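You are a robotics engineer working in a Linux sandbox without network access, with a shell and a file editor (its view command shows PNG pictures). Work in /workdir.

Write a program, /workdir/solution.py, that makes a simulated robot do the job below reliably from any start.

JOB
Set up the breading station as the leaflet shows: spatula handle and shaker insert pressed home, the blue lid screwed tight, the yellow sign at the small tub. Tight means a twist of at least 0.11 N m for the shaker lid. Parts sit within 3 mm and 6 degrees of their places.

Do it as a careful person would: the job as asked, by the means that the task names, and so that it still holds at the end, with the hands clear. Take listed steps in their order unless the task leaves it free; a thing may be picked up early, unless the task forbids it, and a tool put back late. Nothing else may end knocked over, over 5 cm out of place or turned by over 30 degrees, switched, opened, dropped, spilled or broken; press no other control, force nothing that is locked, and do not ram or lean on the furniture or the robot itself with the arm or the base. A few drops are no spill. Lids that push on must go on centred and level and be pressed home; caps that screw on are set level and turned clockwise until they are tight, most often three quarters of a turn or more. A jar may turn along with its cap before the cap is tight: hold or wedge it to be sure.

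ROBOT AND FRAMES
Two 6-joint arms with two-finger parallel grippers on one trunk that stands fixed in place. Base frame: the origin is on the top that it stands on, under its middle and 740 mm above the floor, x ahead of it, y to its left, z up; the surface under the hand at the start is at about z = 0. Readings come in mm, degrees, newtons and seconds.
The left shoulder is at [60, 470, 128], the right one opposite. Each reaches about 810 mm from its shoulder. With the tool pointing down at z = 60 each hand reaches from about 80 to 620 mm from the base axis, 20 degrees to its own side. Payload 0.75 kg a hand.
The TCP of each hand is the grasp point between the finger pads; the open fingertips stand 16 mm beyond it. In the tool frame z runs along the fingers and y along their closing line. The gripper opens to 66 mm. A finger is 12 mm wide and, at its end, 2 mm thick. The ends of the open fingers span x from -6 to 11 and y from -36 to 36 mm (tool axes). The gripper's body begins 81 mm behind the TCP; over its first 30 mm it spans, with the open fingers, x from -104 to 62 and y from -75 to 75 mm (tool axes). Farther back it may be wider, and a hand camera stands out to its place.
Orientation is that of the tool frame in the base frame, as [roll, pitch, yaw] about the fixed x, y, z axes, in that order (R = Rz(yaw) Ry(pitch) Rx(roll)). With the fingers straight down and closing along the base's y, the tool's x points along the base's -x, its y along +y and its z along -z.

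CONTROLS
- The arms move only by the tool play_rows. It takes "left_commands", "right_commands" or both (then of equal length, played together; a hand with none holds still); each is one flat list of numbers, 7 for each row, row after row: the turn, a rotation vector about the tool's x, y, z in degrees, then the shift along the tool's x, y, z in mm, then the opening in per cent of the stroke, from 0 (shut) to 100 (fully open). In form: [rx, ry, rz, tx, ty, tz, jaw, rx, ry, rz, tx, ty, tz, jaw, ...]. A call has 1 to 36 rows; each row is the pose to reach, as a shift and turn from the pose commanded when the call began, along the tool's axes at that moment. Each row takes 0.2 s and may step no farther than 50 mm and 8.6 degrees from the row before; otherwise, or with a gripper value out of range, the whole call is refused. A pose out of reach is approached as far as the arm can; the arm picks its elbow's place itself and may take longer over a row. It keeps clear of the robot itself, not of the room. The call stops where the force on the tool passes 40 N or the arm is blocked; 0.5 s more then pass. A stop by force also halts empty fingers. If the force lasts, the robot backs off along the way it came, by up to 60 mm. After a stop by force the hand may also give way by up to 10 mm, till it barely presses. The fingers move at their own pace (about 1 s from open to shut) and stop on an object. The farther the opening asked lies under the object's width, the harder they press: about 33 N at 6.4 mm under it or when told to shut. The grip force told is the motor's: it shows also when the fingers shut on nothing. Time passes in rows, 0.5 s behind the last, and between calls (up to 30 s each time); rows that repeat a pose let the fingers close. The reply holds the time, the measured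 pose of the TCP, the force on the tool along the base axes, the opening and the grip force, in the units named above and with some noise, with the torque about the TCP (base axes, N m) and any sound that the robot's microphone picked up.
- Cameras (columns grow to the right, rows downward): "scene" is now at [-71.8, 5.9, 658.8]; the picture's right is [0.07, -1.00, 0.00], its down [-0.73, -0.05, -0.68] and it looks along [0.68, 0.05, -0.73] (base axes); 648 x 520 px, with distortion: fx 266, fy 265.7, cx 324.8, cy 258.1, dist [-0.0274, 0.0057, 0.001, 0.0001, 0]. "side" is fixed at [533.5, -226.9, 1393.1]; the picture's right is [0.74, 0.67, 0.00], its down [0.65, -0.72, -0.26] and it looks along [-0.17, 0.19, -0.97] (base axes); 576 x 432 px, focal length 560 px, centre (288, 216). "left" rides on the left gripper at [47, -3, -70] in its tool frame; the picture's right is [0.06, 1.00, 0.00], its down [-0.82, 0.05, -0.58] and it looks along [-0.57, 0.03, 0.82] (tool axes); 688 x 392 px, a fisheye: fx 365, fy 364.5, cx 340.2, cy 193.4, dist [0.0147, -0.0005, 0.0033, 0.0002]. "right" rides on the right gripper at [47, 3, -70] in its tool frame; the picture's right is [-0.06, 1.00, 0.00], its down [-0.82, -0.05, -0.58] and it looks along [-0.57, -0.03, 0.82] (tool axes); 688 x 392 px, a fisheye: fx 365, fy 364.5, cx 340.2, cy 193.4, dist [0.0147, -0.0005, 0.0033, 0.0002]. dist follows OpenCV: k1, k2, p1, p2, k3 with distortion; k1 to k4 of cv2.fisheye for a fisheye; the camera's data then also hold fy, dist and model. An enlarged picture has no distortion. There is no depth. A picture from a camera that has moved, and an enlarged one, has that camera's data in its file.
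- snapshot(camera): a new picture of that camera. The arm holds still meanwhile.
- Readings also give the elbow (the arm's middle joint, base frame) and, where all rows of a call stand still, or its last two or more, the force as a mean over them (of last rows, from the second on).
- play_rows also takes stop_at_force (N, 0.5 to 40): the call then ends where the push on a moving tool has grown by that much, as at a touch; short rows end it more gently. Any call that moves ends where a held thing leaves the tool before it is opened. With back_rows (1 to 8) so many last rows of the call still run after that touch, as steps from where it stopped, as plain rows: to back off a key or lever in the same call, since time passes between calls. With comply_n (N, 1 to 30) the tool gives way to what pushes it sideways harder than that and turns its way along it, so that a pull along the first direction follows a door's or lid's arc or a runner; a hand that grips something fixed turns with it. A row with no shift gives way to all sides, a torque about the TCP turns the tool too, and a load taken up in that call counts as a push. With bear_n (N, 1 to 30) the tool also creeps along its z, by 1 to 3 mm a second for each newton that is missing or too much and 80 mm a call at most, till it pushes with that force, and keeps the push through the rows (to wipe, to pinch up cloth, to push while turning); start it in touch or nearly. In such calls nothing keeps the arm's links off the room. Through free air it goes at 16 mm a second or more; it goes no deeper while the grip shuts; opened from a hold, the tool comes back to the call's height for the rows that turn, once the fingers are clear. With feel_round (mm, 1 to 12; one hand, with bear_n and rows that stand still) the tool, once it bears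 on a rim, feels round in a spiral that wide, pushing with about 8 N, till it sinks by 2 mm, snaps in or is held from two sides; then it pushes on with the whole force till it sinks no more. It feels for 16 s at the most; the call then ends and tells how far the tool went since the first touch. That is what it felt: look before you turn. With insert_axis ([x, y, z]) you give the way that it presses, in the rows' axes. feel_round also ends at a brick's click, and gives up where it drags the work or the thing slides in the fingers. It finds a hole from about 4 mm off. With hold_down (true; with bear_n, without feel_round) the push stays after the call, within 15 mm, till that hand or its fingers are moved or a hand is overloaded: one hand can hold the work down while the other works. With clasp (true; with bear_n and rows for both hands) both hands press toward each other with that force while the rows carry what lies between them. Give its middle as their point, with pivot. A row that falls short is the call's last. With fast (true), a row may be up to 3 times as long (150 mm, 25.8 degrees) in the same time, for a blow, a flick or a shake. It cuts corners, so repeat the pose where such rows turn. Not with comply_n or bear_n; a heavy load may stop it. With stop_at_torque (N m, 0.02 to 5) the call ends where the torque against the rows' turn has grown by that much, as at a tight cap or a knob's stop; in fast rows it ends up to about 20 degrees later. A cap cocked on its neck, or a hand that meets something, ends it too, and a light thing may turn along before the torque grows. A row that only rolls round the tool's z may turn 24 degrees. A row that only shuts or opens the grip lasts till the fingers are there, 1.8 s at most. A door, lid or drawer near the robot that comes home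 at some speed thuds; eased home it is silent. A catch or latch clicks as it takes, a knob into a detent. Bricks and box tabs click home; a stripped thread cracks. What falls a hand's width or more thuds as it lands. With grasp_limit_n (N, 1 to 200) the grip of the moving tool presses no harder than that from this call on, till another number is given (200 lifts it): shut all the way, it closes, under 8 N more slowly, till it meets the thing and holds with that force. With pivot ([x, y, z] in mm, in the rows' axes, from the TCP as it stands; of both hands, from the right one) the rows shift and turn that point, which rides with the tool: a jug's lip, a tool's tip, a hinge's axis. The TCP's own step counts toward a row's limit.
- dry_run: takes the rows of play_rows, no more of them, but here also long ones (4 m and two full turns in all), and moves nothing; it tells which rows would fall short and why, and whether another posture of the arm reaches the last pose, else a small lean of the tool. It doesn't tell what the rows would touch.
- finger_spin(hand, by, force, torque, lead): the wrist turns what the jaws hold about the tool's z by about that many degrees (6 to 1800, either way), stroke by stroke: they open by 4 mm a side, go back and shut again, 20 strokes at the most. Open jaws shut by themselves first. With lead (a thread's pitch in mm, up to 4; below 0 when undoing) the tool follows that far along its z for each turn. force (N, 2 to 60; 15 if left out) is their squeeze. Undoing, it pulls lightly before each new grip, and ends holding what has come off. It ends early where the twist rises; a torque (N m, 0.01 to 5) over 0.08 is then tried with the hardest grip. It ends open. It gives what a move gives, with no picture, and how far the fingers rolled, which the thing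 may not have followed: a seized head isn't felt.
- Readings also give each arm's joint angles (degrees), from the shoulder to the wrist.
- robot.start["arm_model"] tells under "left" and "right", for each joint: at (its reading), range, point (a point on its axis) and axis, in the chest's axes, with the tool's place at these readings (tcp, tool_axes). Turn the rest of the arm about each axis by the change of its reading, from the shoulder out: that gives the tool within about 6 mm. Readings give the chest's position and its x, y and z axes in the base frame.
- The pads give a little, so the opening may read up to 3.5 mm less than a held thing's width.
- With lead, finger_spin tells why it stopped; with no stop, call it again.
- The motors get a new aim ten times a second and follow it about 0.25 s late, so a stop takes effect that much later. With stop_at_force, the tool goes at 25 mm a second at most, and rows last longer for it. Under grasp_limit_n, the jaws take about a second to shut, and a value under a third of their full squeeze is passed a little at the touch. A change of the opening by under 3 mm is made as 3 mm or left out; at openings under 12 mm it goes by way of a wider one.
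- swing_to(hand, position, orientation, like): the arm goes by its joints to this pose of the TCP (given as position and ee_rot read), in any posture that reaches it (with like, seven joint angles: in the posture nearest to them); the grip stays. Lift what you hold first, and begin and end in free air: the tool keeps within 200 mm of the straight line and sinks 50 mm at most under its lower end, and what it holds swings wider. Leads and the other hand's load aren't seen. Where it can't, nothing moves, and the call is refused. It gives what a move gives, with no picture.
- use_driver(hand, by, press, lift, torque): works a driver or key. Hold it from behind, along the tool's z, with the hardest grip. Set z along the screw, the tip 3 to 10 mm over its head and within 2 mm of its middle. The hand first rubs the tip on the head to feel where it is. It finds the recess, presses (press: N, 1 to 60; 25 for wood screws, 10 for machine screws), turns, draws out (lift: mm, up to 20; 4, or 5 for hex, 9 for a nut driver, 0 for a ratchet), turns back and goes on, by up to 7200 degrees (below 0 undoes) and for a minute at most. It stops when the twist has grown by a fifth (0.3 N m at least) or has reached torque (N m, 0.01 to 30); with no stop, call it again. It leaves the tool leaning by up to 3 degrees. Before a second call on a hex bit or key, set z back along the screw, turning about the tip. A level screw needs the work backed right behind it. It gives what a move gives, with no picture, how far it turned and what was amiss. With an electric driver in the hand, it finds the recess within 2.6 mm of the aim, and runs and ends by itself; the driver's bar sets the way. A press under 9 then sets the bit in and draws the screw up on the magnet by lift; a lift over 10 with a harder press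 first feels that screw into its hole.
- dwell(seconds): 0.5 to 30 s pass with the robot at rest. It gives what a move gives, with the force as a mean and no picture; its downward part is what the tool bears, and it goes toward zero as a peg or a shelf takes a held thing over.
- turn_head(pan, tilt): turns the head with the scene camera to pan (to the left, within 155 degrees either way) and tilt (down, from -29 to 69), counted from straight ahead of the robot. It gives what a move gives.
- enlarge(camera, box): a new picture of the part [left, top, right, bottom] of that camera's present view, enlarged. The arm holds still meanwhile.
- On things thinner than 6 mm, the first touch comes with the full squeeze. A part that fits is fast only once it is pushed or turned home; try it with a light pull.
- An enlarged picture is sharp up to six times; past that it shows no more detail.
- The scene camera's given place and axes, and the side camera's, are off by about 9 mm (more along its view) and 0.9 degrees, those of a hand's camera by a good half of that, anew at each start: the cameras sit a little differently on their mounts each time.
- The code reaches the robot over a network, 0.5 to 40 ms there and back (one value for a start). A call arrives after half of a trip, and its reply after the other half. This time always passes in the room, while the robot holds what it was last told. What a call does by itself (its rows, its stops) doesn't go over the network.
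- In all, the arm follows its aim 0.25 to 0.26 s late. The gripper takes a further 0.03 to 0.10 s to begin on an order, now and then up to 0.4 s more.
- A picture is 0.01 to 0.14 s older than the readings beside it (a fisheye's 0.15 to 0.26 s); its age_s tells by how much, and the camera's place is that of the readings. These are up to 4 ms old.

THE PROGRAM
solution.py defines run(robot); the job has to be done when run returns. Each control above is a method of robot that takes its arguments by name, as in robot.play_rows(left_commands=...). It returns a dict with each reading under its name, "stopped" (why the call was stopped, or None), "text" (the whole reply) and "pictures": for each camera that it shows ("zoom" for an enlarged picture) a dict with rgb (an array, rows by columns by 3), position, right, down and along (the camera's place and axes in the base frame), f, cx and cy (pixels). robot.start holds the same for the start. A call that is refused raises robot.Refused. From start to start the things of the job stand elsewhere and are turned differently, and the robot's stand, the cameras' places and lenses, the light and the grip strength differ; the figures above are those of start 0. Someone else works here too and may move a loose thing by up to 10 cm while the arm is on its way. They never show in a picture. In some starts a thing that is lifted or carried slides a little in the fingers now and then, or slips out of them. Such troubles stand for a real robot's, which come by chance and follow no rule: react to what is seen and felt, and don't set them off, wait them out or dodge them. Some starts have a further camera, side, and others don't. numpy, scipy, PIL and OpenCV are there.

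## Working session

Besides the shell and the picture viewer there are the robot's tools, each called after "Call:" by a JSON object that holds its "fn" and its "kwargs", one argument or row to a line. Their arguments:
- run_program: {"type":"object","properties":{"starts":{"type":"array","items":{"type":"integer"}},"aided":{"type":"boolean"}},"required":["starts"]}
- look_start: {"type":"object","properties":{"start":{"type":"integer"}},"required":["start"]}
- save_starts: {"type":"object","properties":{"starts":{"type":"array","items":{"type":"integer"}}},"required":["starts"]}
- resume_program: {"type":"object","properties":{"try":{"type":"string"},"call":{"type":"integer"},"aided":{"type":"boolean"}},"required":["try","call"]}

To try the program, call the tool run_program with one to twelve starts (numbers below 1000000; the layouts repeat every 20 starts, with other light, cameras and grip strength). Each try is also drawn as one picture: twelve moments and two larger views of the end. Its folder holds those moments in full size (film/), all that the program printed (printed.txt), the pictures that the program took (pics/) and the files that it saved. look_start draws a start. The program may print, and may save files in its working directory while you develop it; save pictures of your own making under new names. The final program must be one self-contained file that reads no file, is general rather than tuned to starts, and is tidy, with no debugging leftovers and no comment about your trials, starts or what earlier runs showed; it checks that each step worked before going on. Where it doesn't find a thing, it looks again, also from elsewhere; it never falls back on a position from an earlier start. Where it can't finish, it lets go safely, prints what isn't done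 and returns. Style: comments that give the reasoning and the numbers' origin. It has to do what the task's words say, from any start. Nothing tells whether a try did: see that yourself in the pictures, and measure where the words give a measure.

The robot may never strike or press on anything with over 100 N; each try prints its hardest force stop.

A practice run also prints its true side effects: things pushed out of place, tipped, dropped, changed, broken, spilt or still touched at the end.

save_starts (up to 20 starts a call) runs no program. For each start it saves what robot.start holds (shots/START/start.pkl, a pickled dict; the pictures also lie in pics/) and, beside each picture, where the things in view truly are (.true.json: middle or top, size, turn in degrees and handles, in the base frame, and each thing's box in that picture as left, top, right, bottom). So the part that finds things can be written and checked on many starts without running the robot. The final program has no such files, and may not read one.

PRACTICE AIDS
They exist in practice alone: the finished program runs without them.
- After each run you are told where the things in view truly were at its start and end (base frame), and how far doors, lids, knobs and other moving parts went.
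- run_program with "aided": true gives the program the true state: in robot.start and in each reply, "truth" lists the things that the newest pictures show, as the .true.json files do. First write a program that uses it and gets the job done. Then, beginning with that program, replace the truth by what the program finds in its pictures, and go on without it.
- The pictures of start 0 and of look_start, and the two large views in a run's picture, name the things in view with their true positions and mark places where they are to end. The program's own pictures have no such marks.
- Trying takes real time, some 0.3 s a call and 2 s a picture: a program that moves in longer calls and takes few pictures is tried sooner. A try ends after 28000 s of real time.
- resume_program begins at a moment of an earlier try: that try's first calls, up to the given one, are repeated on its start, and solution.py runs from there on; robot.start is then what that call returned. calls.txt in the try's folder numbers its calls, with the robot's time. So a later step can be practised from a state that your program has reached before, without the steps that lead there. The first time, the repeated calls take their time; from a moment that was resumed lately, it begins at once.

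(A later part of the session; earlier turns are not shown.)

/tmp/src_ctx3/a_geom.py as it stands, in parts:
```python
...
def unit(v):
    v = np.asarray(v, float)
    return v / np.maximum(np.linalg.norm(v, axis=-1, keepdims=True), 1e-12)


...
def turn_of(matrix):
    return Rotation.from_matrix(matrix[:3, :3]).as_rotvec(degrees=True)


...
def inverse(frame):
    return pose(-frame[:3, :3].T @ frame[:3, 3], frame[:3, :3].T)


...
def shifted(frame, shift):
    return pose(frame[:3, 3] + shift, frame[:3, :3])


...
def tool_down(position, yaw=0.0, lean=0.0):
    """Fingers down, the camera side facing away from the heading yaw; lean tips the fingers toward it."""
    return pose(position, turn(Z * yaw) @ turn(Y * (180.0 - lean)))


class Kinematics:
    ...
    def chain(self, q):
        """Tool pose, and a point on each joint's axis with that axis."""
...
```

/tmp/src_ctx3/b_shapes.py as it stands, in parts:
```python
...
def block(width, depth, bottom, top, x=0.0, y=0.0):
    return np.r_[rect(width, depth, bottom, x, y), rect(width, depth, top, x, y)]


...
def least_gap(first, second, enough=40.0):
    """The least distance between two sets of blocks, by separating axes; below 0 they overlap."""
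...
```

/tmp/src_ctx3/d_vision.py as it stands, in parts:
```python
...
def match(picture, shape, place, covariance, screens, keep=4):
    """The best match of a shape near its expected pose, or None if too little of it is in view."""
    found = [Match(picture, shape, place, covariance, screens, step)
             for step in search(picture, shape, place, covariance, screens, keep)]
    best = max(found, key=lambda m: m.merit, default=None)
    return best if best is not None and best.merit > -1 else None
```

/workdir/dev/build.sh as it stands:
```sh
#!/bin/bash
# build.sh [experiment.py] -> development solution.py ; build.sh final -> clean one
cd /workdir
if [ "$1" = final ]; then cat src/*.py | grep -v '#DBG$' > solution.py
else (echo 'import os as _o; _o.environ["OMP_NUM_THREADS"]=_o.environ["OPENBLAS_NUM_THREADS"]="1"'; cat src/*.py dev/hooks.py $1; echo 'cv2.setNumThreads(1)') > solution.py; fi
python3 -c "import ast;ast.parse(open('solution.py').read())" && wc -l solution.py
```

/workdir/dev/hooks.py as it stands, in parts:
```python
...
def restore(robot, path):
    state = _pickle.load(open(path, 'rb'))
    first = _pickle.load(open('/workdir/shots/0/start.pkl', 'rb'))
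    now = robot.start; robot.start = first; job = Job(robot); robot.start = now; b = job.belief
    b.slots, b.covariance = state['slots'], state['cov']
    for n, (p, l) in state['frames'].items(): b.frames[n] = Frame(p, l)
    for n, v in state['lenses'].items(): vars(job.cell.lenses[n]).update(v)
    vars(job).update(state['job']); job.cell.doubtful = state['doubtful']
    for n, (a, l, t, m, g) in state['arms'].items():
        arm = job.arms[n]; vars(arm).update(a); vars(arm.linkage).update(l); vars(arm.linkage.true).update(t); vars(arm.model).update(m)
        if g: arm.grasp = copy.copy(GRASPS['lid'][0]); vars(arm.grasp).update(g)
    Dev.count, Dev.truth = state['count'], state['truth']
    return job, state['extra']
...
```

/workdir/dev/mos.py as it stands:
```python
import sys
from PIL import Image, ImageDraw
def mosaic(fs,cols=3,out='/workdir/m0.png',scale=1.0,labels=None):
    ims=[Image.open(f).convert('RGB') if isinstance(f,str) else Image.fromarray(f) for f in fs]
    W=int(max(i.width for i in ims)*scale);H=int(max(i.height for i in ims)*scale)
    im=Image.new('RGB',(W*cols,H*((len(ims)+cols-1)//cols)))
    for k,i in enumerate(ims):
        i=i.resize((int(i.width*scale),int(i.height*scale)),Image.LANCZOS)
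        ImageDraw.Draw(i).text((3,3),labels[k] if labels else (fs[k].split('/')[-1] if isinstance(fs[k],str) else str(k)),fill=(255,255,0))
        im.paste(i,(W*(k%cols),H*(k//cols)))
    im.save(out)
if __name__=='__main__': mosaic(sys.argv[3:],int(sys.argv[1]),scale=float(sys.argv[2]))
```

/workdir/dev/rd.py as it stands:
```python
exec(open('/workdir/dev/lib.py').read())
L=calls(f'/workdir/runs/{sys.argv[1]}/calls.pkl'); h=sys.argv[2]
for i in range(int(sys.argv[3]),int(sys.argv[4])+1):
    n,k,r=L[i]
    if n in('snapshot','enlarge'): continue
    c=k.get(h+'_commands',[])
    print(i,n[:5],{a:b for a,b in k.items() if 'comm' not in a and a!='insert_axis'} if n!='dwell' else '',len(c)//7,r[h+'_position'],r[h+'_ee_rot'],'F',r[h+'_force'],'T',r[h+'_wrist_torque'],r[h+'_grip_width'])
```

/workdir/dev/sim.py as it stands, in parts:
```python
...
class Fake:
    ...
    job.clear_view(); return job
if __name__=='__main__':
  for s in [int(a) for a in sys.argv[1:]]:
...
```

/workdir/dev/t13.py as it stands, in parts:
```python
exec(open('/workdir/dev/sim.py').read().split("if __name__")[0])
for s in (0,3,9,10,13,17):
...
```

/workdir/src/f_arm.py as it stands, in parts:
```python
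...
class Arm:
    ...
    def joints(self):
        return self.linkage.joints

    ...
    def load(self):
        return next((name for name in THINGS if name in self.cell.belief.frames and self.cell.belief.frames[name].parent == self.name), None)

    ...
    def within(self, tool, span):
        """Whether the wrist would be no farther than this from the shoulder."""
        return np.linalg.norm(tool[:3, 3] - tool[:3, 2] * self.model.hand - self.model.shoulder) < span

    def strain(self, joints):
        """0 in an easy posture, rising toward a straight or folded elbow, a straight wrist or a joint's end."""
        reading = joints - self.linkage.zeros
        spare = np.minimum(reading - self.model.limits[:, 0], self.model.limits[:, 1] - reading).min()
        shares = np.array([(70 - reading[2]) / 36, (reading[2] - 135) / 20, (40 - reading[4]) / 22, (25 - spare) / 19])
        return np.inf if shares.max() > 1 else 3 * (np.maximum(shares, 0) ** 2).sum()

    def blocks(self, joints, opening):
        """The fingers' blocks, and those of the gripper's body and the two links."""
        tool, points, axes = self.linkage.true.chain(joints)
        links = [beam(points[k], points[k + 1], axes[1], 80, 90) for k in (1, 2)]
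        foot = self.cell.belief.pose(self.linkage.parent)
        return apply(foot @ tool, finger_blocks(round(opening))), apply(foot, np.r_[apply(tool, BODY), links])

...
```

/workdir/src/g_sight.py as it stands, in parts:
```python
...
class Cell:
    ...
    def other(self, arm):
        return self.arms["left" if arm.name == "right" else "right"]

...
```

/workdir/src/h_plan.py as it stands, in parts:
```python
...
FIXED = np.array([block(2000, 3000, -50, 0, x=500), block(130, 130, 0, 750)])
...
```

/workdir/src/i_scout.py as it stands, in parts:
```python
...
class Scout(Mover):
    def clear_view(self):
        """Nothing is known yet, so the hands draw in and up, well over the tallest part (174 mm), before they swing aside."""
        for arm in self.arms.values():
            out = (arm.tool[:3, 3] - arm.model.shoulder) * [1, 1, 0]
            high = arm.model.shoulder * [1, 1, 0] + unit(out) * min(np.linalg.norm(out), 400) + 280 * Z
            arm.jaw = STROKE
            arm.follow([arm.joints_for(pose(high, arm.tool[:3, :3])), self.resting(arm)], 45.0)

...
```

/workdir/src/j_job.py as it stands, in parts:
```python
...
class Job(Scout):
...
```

```bash
cd /workdir && python3 dev/mos.py 2 0.9 runs/015_start21/over/049_scene.jpg runs/015_start21/over/050_right.jpg; python3 dev/rd.py 015_start21 right 113 122
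```

```text
115 play_ {} 0 [424.6, 5.1, 97.6] [-178.7, 40.7, -98.7] F [-1.9, -1.7, 0.7] T [0.0, -0.02, 0.06] 65.6
116 play_ {} 12 [471.1, -328.5, 189.3] [-178.5, 15.7, -70.1] F [5.0, 0.5, 20.3] T [-0.13, 0.35, -0.06] 27.5
117 dwell  0 [470.9, -328.5, 189.3] [-178.4, 15.7, -70.1] F [4.9, 1.5, 20.3] T [-0.17, 0.38, -0.02] 27.5
120 play_ {} 6 [451.3, -321.1, 119.2] [179.9, 15.6, -69.4] F [1.1, 0.7, 3.8] T [-0.12, 0.1, -0.04] 27.5
121 play_ {} 2 [451.3, -321.0, 118.9] [179.9, 15.6, -69.4] F [1.5, 0.0, 3.4] T [-0.1, 0.11, -0.07] 27.5
122 play_ {} 4 [452.3, -331.5, 150.2] [178.0, 15.5, -69.6] F [1.3, 0.5, -4.8] T [0.1, -0.11, 0.06] 27.5
```

View /workdir/m0.png

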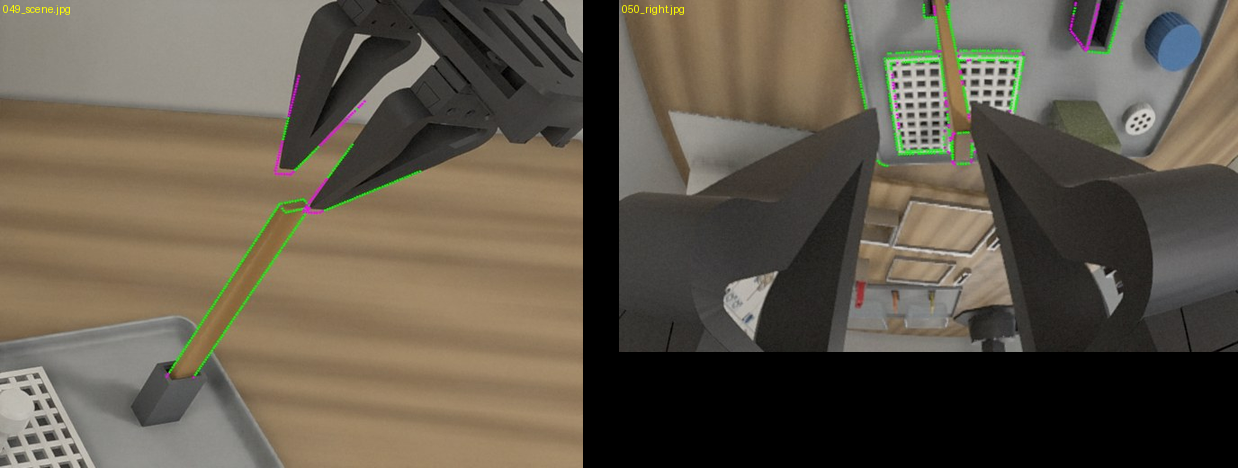

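```bash
cd /workdir && cat > exp/e5.py <<'E'
def experiment(robot):
    job = Job(robot); rnd = np.random.default_rng(1); out = []
    for k in range(500):
        arm = job.arms['left' if k % 2 else 'right']; other = job.cell.other(arm)
        if k == 0: job.clear_view()
        while True:
            tool = tool_down((rnd.uniform(120, 330), rnd.uniform(-260, 260), rnd.uniform(30, 260)), rnd.uniform(0, 360), rnd.uniform(-60, 60))
            j = arm.model.joints(tool)
            if arm.within(tool, 590) and arm.strain(j) < np.inf:
                g = least_gap(np.concatenate(arm.blocks(j, 66)), np.array([block(130, 130, 0, 750)]), 200)
                if -10 < g < 90: break
        j0 = arm.command; start = inverse(arm.model.tool(j0))
        far = arm.model.joints(shifted(tool, unit(tool[:3, 3] * [1, 1, 0]) * 90))
        rows = [np.r_[turn_of(s), s[:3, 3], 100] for s in (start @ arm.model.tool(q) for q in ((j0 + far) / 2, far, j))]
        try: r = robot.r.dry_run(**{arm.name + '_commands': np.ravel(rows).tolist()})
        except robot.Refused as e: r = {'text': 'REFUSED ' + str(e)}
        out.append((arm.name, tool, j, g, r['text']))
    _pickle.dump(out, open('dry.pkl', 'wb'))
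E
dev/build.sh exp/e5.py
```

```text
2173 solution.py
```

Call:
{"fn": "run_program", "kwargs": {
  "starts": [0]
}}

```text
start 0: the program ran to its end; ended at 27 s after 502 calls; force stops 0; side effects: none; picture: runs/018_start0/film.png
truly, at the start (base frame, mm): breading board middle [373.0, 67.0, 27.0], turned -90.0 degrees; small breading tub middle [269.0, 415.0, 26.0], turned -77.0 degrees; mayo sign middle [287.0, 296.0, 25.0], turned -77.0 degrees; large breading tub middle [432.0, 443.0, 29.0], turned -77.0 degrees; crumbs sign middle [365.0, 314.0, 25.0], turned -77.0 degrees; crumb sifter middle [439.0, -214.0, 33.0], turned -75.0 degrees; spatula head middle [364.0, -344.0, 42.0], turned -75.0 degrees; herb shaker middle [317.0, -225.0, 50.0], turned -75.0 degrees; spatula handle middle [484.0, -321.0, 89.0], turned -75.0 degrees; shaker insert middle [238.0, -251.0, 10.0], turned -75.0 degrees; shaker lid middle [269.0, -346.0, 17.0], turned -75.0 degrees; utensil tray middle [368.0, -279.0, 22.0], turned -75.0 degrees; breading station leaflet middle [623.0, 67.0, 133.0], turned -90.0 degrees; tub tray middle [367.0, 392.0, 7.0], turned -77.0 degrees
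truly, at the end (base frame, mm): breading board middle [373.0, 67.0, 27.0], turned -90.0 degrees; small breading tub middle [269.0, 415.0, 26.0], turned -77.0 degrees; mayo sign middle [287.0, 296.0, 25.0], turned -77.0 degrees; large breading tub middle [432.0, 443.0, 29.0], turned -77.0 degrees; crumbs sign middle [365.0, 314.0, 25.0], turned -77.0 degrees; crumb sifter middle [439.0, -214.0, 33.0], turned -75.0 degrees; spatula head middle [364.0, -344.0, 42.0], turned -75.0 degrees; herb shaker middle [317.0, -225.0, 50.0], turned -75.0 degrees; spatula handle middle [484.0, -321.0, 89.0], turned -75.0 degrees; shaker insert middle [238.0, -251.0, 10.0], turned -75.0 degrees; shaker lid middle [269.0, -346.0, 17.0], turned -75.0 degrees; tub tray middle [367.0, 392.0, 7.0], turned -77.0 degrees
cpu 8 pictures 0
```

```bash
cd /workdir && cat > dev/t14.py <<'E'
exec(open('/workdir/dev/sim.py').read().split("if __name__")[0])
import collections,re
D=pickle.load(open('/workdir/runs/018_start0/dry.pkl','rb'))
print(collections.Counter(re.sub(r'[-\d.]+','N',d[4])[:150] for d in D).most_common(6))
job=Job(Fake(pickle.load(open('/workdir/shots/0/start.pkl','rb'))))
bad=np.array(['row 3' in d[4] and 'body' in d[4] for d in D]); g=np.array([d[3] for d in D])
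print(bad.sum(), np.sort(g[bad])[::-1][:25].round(), np.sort(g[~bad])[:25].round())
for d,b in zip(D,bad):
    if b and d[3]>12:
        arm=job.arms[d[0]]; f,body=arm.blocks(d[2],66)
        print(d[0],d[1][:3,3].round(),[round(least_gap(x[None],FIXED[1:],200)) for x in body],re.findall(r'row 3[^)]*',d[4])[-1][-40:])
E
python3 dev/t14.py | cut -c1-260 | head -60
```

```text
[('every row is in reach', 238), ("left hand would fall short: row N (row N: the arm would meet the robot's body; short by N mm and N degrees; no clear posture reaches the last pose fro", 48), ('right hand would fall short: row N, N (row N: joint N at its end 
95 [85. 82. 80. 71. 60. 58. 56. 50. 47. 46. 41. 39. 38. 38. 37. 36. 36. 36. 35. 35. 34. 33. 32. 31. 31.] [-10.  -9.  -9.  -9.  -9.  -9.  -7.  -6.  -6.  -6.  -5.  -5.  -4.  -3.  -1.   0.   1.   1.   1.   2.   2.   3.   3.   3.   4.]
left [217. 200. 103.] [73, 90, 88, 71, 200, 88] , 9.0, -7.0] degrees about the base axes
right [157.  66.  75.] [16, 61, 57, 51, 127, 27] , 10.0, 0.0] degrees about the base axes
left [178. -41. 139.] [22, 55, 67, 42, 193, 42]  14.0, -4.0] degrees about the base axes
left [ 198. -199.  151.] [64, 66, 69, 34, 134, 26] 10.0, -11.0] degrees about the base axes
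left [129. 167.  84.] [74, 131, 58, 85, 200, 126]  14.0, -4.0] degrees about the base axes
left [148. 159. 169.] [37, 31, 54, 16, 200, 28] 0, 3.0, 0.0] degrees about the base axes
right [ 129. -204.  149.] [63, 111, 26, 22, 200, 31] , 9.0, -5.0] degrees about the base axes
left [218. 257. 191.] [105, 118, 122, 82, 200, 119] 15.0, -16.0] degrees about the base axes
right [ 280. -129.   90.] [104, 80, 109, 41, 200, 42]  10.0, -8.0] degrees about the base axes
right [ 262. -176.  165.] [118, 91, 119, 21, 200, 27]  13.0, -8.0] degrees about the base axes
left [ 212. -148.  140.] [34, 64, 72, 26, 163, 29]  9.0, -11.0] degrees about the base axes
right [ 225. -174.  241.] [83, 74, 96, 60, 200, 91]  11.0, -5.0] degrees about the base axes
left [215. -59. 116.] [43, 54, 84, 30, 181, 39]  10.0, -6.0] degrees about the base axes
right [ 153. -256.   87.] [117, 160, 43, 36, 200, 48]  11.0, -9.0] degrees about the base axes
right [258. -18.  52.] [68, 129, 45, 33, 114, 27] , 11.0, 0.0] degrees about the base axes
left [221. 253. 172.] [132, 164, 68, 30, 200, 51] , 6.0, 12.0] degrees about the base axes
left [205. -77.  71.] [66, 48, 106, 55, 111, 38] , 5.0, -2.0] degrees about the base axes
left [ 156. -155.  134.] [15, 63, 53, 48, 149, 29] , 8.0, -6.0] degrees about the base axes
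left [138. 163. 195.] [72, 31, 97, 41, 200, 55] 0, 8.0, 0.0] degrees about the base axes
right [ 165. -203.  168.] [86, 49, 102, 24, 200, 40]  13.0, -7.0] degrees about the base axes
right [198. -59. 110.] [29, 88, 47, 42, 132, 26]  11.0, -7.0] degrees about the base axes
right [263. -51. 174.] [73, 133, 55, 36, 138, 35] , 10.0, 0.0] degrees about the base axes
left [160. 120. 208.] [21, 68, 61, 56, 200, 76] , 7.0, -5.0] degrees about the base axes
right [ 140. -197.  144.] [37, 77, 28, 21, 200, 24] , 7.0, -7.0] degrees about the base axes
left [150. 179. 102.] [12, 57, 50, 45, 191, 38]  11.0, 11.0] degrees about the base axes
left [127. 139. 136.] [90, 124, 46, 113, 200, 177] 11.0, -10.0] degrees about the base axes
left [296. -67.  91.] [130, 98, 135, 42, 137, 36]  2.0, -10.0] degrees about the base axes
right [ 205. -216.   65.] [96, 67, 100, 13, 200, 41] 26.0, -15.0] degrees about the base axes
left [246. 217.  69.] [106, 83, 103, 47, 200, 63] 16.0, -17.0] degrees about the base axes
right [ 141. -173.  148.] [56, 116, 96, 91, 200, 142] , 14.0, 4.0] degrees about the base axes
right [205. -11.  68.] [41, 107, 46, 45, 137, 39]  14.0, -4.0] degrees about the base axes
left [152. 160. 100.] [69, 28, 91, 26, 200, 32] , 11.0, 0.0] degrees about the base axes
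left [166. 176.  50.] [78, 39, 97, 25, 200, 28] 0, 8.0, 0.0] degrees about the base axes
left [222.  -8.  46.] [37, 56, 73, 42, 200, 42]  9.0, -10.0] degrees about the base axes
left [306. 123. 166.] [132, 109, 128, 26, 200, 43] , 8.0, -9.0] degrees about the base axes
left [316.  64. 160.] [138, 113, 135, 34, 200, 43] -1.0, -12.0] degrees about the base axes
right [ 172. -190.  155.] [50, 58, 65, 32, 200, 70] 26.0, -12.0] degrees about the base axes
right [ 248. -148.  169.] [73, 62, 75, 50, 200, 65] , 15.0, 0.0] degrees about the base axes
left [294. -40.  34.] [125, 96, 131, 37, 135, 35]  1.0, -10.0] degrees about the base axes
left [128. 256. 191.] [107, 73, 115, 26, 200, 63] , 11.0, 0.0] degrees about the base axes
right [ 199. -125.   94.] [29, 51, 44, 39, 200, 50] , 30.0, 0.0] degrees about the base axes
right [ 186. -172.  158.] [37, 77, 39, 29, 200, 37] , 5.0, -7.0] degrees about the base axes
right [ 228. -171.   40.] [98, 142, 23, 20, 200, 46] , 9.0, -9.0] degrees about the base axes
left [264. 104. 259.] [104, 73, 110, 18, 200, 31] , 9.0, -7.0] degrees about the base axes
right [260.  15. 121.] [63, 76, 88, 31, 200, 40] , 11.0, 0.0] degrees about the base axes
right [ 180. -155.  206.] [80, 120, 111, 118, 200, 197] , 12.0, 8.0] degrees about the base axes
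left [134. 226. 106.] [106, 157, 28, 56, 200, 80] , 12.0, 5.0] degrees about the base axes
right [206. -28. 126.] [18, 52, 50, 40, 200, 37] , 13.0, 7.0] degrees about the base axes
right [220. -50.  79.] [35, 94, 35, 30, 118, 15] , 16.0, 0.0] degrees about the base axes
right [ 179. -128.  255.] [38, 58, 68, 46, 200, 66] , 8.0, -3.0] degrees about the base axes
right [196. -30.  79.] [19, 54, 58, 42, 200, 35] 0, 9.0, 0.0] degrees about the base axes
right [ 150. -180.  108.] [15, 46, 25, 15, 175, 14]  9.0, -12.0] degrees about the base axes
right [267.  22. 246.] [91, 75, 114, 30, 200, 42] , 13.0, 6.0] degrees about the base axes
left [188. -17.  40.] [33, 77, 77, 65, 117, 35] 0, 4.0, 0.0] degrees about the base axes
left [125. 214. 244.] [85, 153, 113, 108, 200, 164]  10.0, -3.0] degrees about the base axes
left [205. -69. 240.] [26, 53, 62, 21, 200, 30]  9.0, -11.0] degrees about the base axes
left [ 200. -124.  182.] [36, 74, 76, 46, 189, 44] 10.0, -11.0] degrees about the base axes
right [208. -82. 259.] [27, 32, 45, 20, 200, 51] , 29.0, 0.0] degrees about the base axes
```

```bash
cd /workdir && cat > dev/t14.py <<'E'
exec(open('/workdir/dev/sim.py').read().split("if __name__")[0])
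import collections,re
D=pickle.load(open('/workdir/runs/018_start0/dry.pkl','rb'))
job=Job(Fake(pickle.load(open('/workdir/shots/0/start.pkl','rb'))))
D=[d for d in D if d[4]=='every row is in reach' or re.match(r"\w+ hand would fall short: row 3 \(row 3: the arm would meet the robot's body",d[4])]
bad=np.array(['body' in d[4] for d in D]); print(len(D),bad.sum())
B=[np.concatenate(job.arms[d[0]].blocks(d[2],66)) for d in D]
res=[]
for w in (100,130,160,190,220,250,300):
    for top in (750,300):
        T=np.array([block(130,w,0,top),block(60,60,0,750)])
        g=np.array([least_gap(b,T,200) for b in B]); s=np.sort(g[bad])[::-1]
        print(w,top,s[:8].round(),'good lost',[(g[~bad]<s[k]).sum() for k in (0,2,5)])
T=np.array([block(130,130,0,750)]); g=np.array([least_gap(b,T,200) for b in B])
for k in np.argsort(-g*bad)[:8]: print(D[k][0],D[k][1][:3,3].round(),D[k][2].round(),g[k].round(),re.findall(r'short by [\d.]+',D[k][4]))
E
python3 dev/t14.py | cut -c1-260; python3 dev/mos.py 1 1.2 start0/pics/000_side.png
```

```text
333 95
100 750 [100.  97.  95.  75.  75.  69.  65.  63.] good lost [np.int64(235), np.int64(229), np.int64(147)]
100 300 [100.  97.  95.  79.  75.  69.  65.  64.] good lost [np.int64(235), np.int64(229), np.int64(140)]
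130 750 [85. 82. 80. 71. 60. 58. 56. 50.] good lost [np.int64(216), np.int64(203), np.int64(111)]
130 300 [85. 82. 80. 74. 71. 60. 59. 58.] good lost [np.int64(214), np.int64(196), np.int64(110)]
160 750 [70. 67. 65. 56. 54. 45. 45. 38.] good lost [np.int64(188), np.int64(159), np.int64(81)]
160 300 [70. 68. 65. 59. 59. 58. 56. 54.] good lost [np.int64(183), np.int64(152), np.int64(119)]
190 750 [55. 53. 52. 44. 41. 36. 33. 33.] good lost [np.int64(129), np.int64(113), np.int64(67)]
190 300 [59. 57. 55. 54. 53. 45. 44. 41.] good lost [np.int64(140), np.int64(123), np.int64(89)]
220 750 [43. 41. 37. 34. 33. 30. 30. 30.] good lost [np.int64(99), np.int64(83), np.int64(55)]
220 300 [59. 56. 44. 43. 41. 40. 34. 33.] good lost [np.int64(153), np.int64(96), np.int64(82)]
250 750 [34. 31. 31. 30. 29. 27. 27. 26.] good lost [np.int64(79), np.int64(65), np.int64(46)]
250 300 [59. 55. 43. 34. 34. 31. 30. 27.] good lost [np.int64(165), np.int64(104), np.int64(55)]
300 750 [26. 25. 24. 23. 22. 22. 22. 21.] good lost [np.int64(56), np.int64(52), np.int64(48)]
300 300 [59. 53. 41. 28. 26. 26. 25. 24.] good lost [np.int64(181), np.int64(119), np.int64(50)]
left [125. 214. 244.] [-80. -23. 111.   6.  84. -35.] 85.0 ['short by 17.0']
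left [218. 257. 191.] [ -86.  -13.  125.   46.   88. -117.] 82.0 ['short by 55.0']
right [ 180. -155.  206.] [ 84. -29. 137. -49.  34.  64.] 80.0 ['short by 28.0']
left [217. 200. 103.] [ -84.   -3.  128.   45.   64. -115.] 71.0 ['short by 39.0']
right [ 225. -174.  241.] [ 78.  -9. 103. -30.  82.  84.] 60.0 ['short by 7.0']
left [129. 167.  84.] [-78. -12. 133.   3.  41.  -9.] 58.0 ['short by 10.0']
right [ 141. -173.  148.] [ 86. -18. 128. -21.  55.  56.] 56.0 ['short by 49.0']
right [ 248. -148.  169.] [ 83.  -2. 118. -55.  67. 105.] 50.0 ['short by 39.0']
```

View /workdir/m0.png

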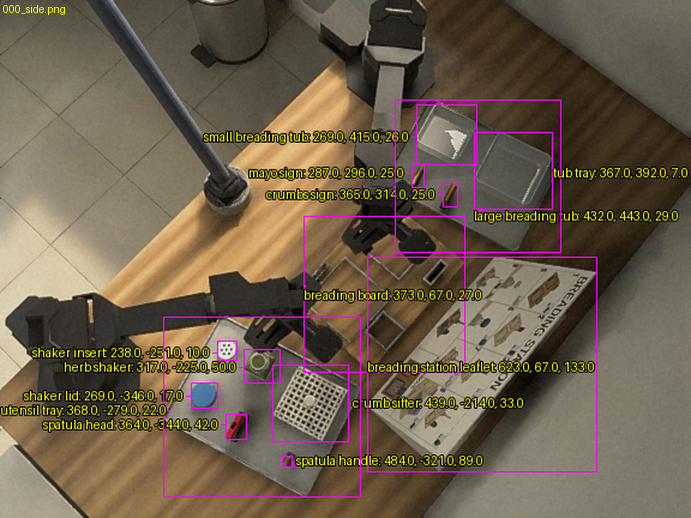

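```bash
cd /workdir && cat > dev/t14.py <<'E'
exec(open('/workdir/dev/sim.py').read().split("if __name__")[0])
import collections,re
D=pickle.load(open('/workdir/runs/018_start0/dry.pkl','rb'))
job=Job(Fake(pickle.load(open('/workdir/shots/0/start.pkl','rb'))))
D=[d for d in D if d[4]=='every row is in reach' or re.match(r"\w+ hand would fall short: row 3 \(row 3: the arm would meet the robot's body",d[4])]
bad=np.array(['body' in d[4] for d in D]); print(len(D),bad.sum())
short=np.array([float((re.findall(r'short by ([\d.]+)',d[4])+[0])[0]) for d in D])
# points along elbow->wrist->tcp, with a radius each for forearm and hand
P=[]
for d in D:
    t,p,a=job.arms[d[0]].model.chain(d[2]); P.append(np.r_[np.linspace(p[2],p[3],8),np.linspace(p[3],t[:3,3],9)[1:]])
P=np.array(P); res=[]
for xm in (0,20,40,60,80,100):
  for ym in (0,30,60,90,120,150):
    dist=np.hypot(np.maximum(P[...,0]-xm,0),np.maximum(np.abs(P[...,1])-ym,0))
    for cutk in (8,10,12,14,16):
      for extra in (-30,-15,0,15,30):
        g=np.minimum(dist[:,:8].min(1),(dist[:,7:cutk].min(1)-extra))
        errs=[((g[bad]>r).sum()+(g[~bad]<r).sum(),r) for r in range(30,220,3)]
        e,r=min(errs); res.append((int(e),xm,ym,cutk,extra,r,np.sort(g[bad])[::-1][:4].round()))
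for r in sorted(res,key=lambda r:r[0])[:8]: print(r)
B=[np.concatenate(job.arms[d[0]].blocks(d[2],66)) for d in D]
for dx,w in ((160,300),(180,300),(160,260),(190,260),(160,330)):
    T=np.array([block(dx,w,0,750)]); g=np.array([least_gap(b,T,200) for b in B]); s=np.sort(g[bad])[::-1]
    print(dx,w,s[:8].round(),'good lost',[int((g[~bad]<k).sum()) for k in (7,14,21)])
E
python3 dev/t14.py | cut -c1-260
```

```text
333 95
(7, 0, 120, 8, -30, 135, array([181., 180., 156., 151.]))
(7, 0, 120, 8, -15, 135, array([181., 180., 156., 151.]))
(7, 0, 120, 8, 0, 135, array([181., 180., 156., 151.]))
(7, 0, 120, 10, -30, 135, array([181., 180., 156., 151.]))
(7, 0, 120, 10, -15, 135, array([180., 174., 156., 151.]))
(7, 0, 120, 12, -30, 135, array([180., 171., 156., 151.]))
(7, 0, 120, 12, -15, 135, array([178., 156., 156., 151.]))
(7, 0, 120, 14, -30, 135, array([180., 161., 156., 151.]))
160 300 [11. 10.  9.  9.  7.  7.  7.  7.] good lost [45, 71, 97]
180 300 [ 1.  0. -0. -1. -1. -1. -3. -3.] good lost [80, 105, 138]
160 260 [20. 19. 17. 15. 14. 13. 11. 11.] good lost [37, 55, 83]
190 260 [20. 17. 15.  9.  6.  1. -0. -2.] good lost [85, 104, 135]
160 330 [8. 7. 7. 6. 6. 4. 4. 3.] good lost [50, 77, 104]
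```

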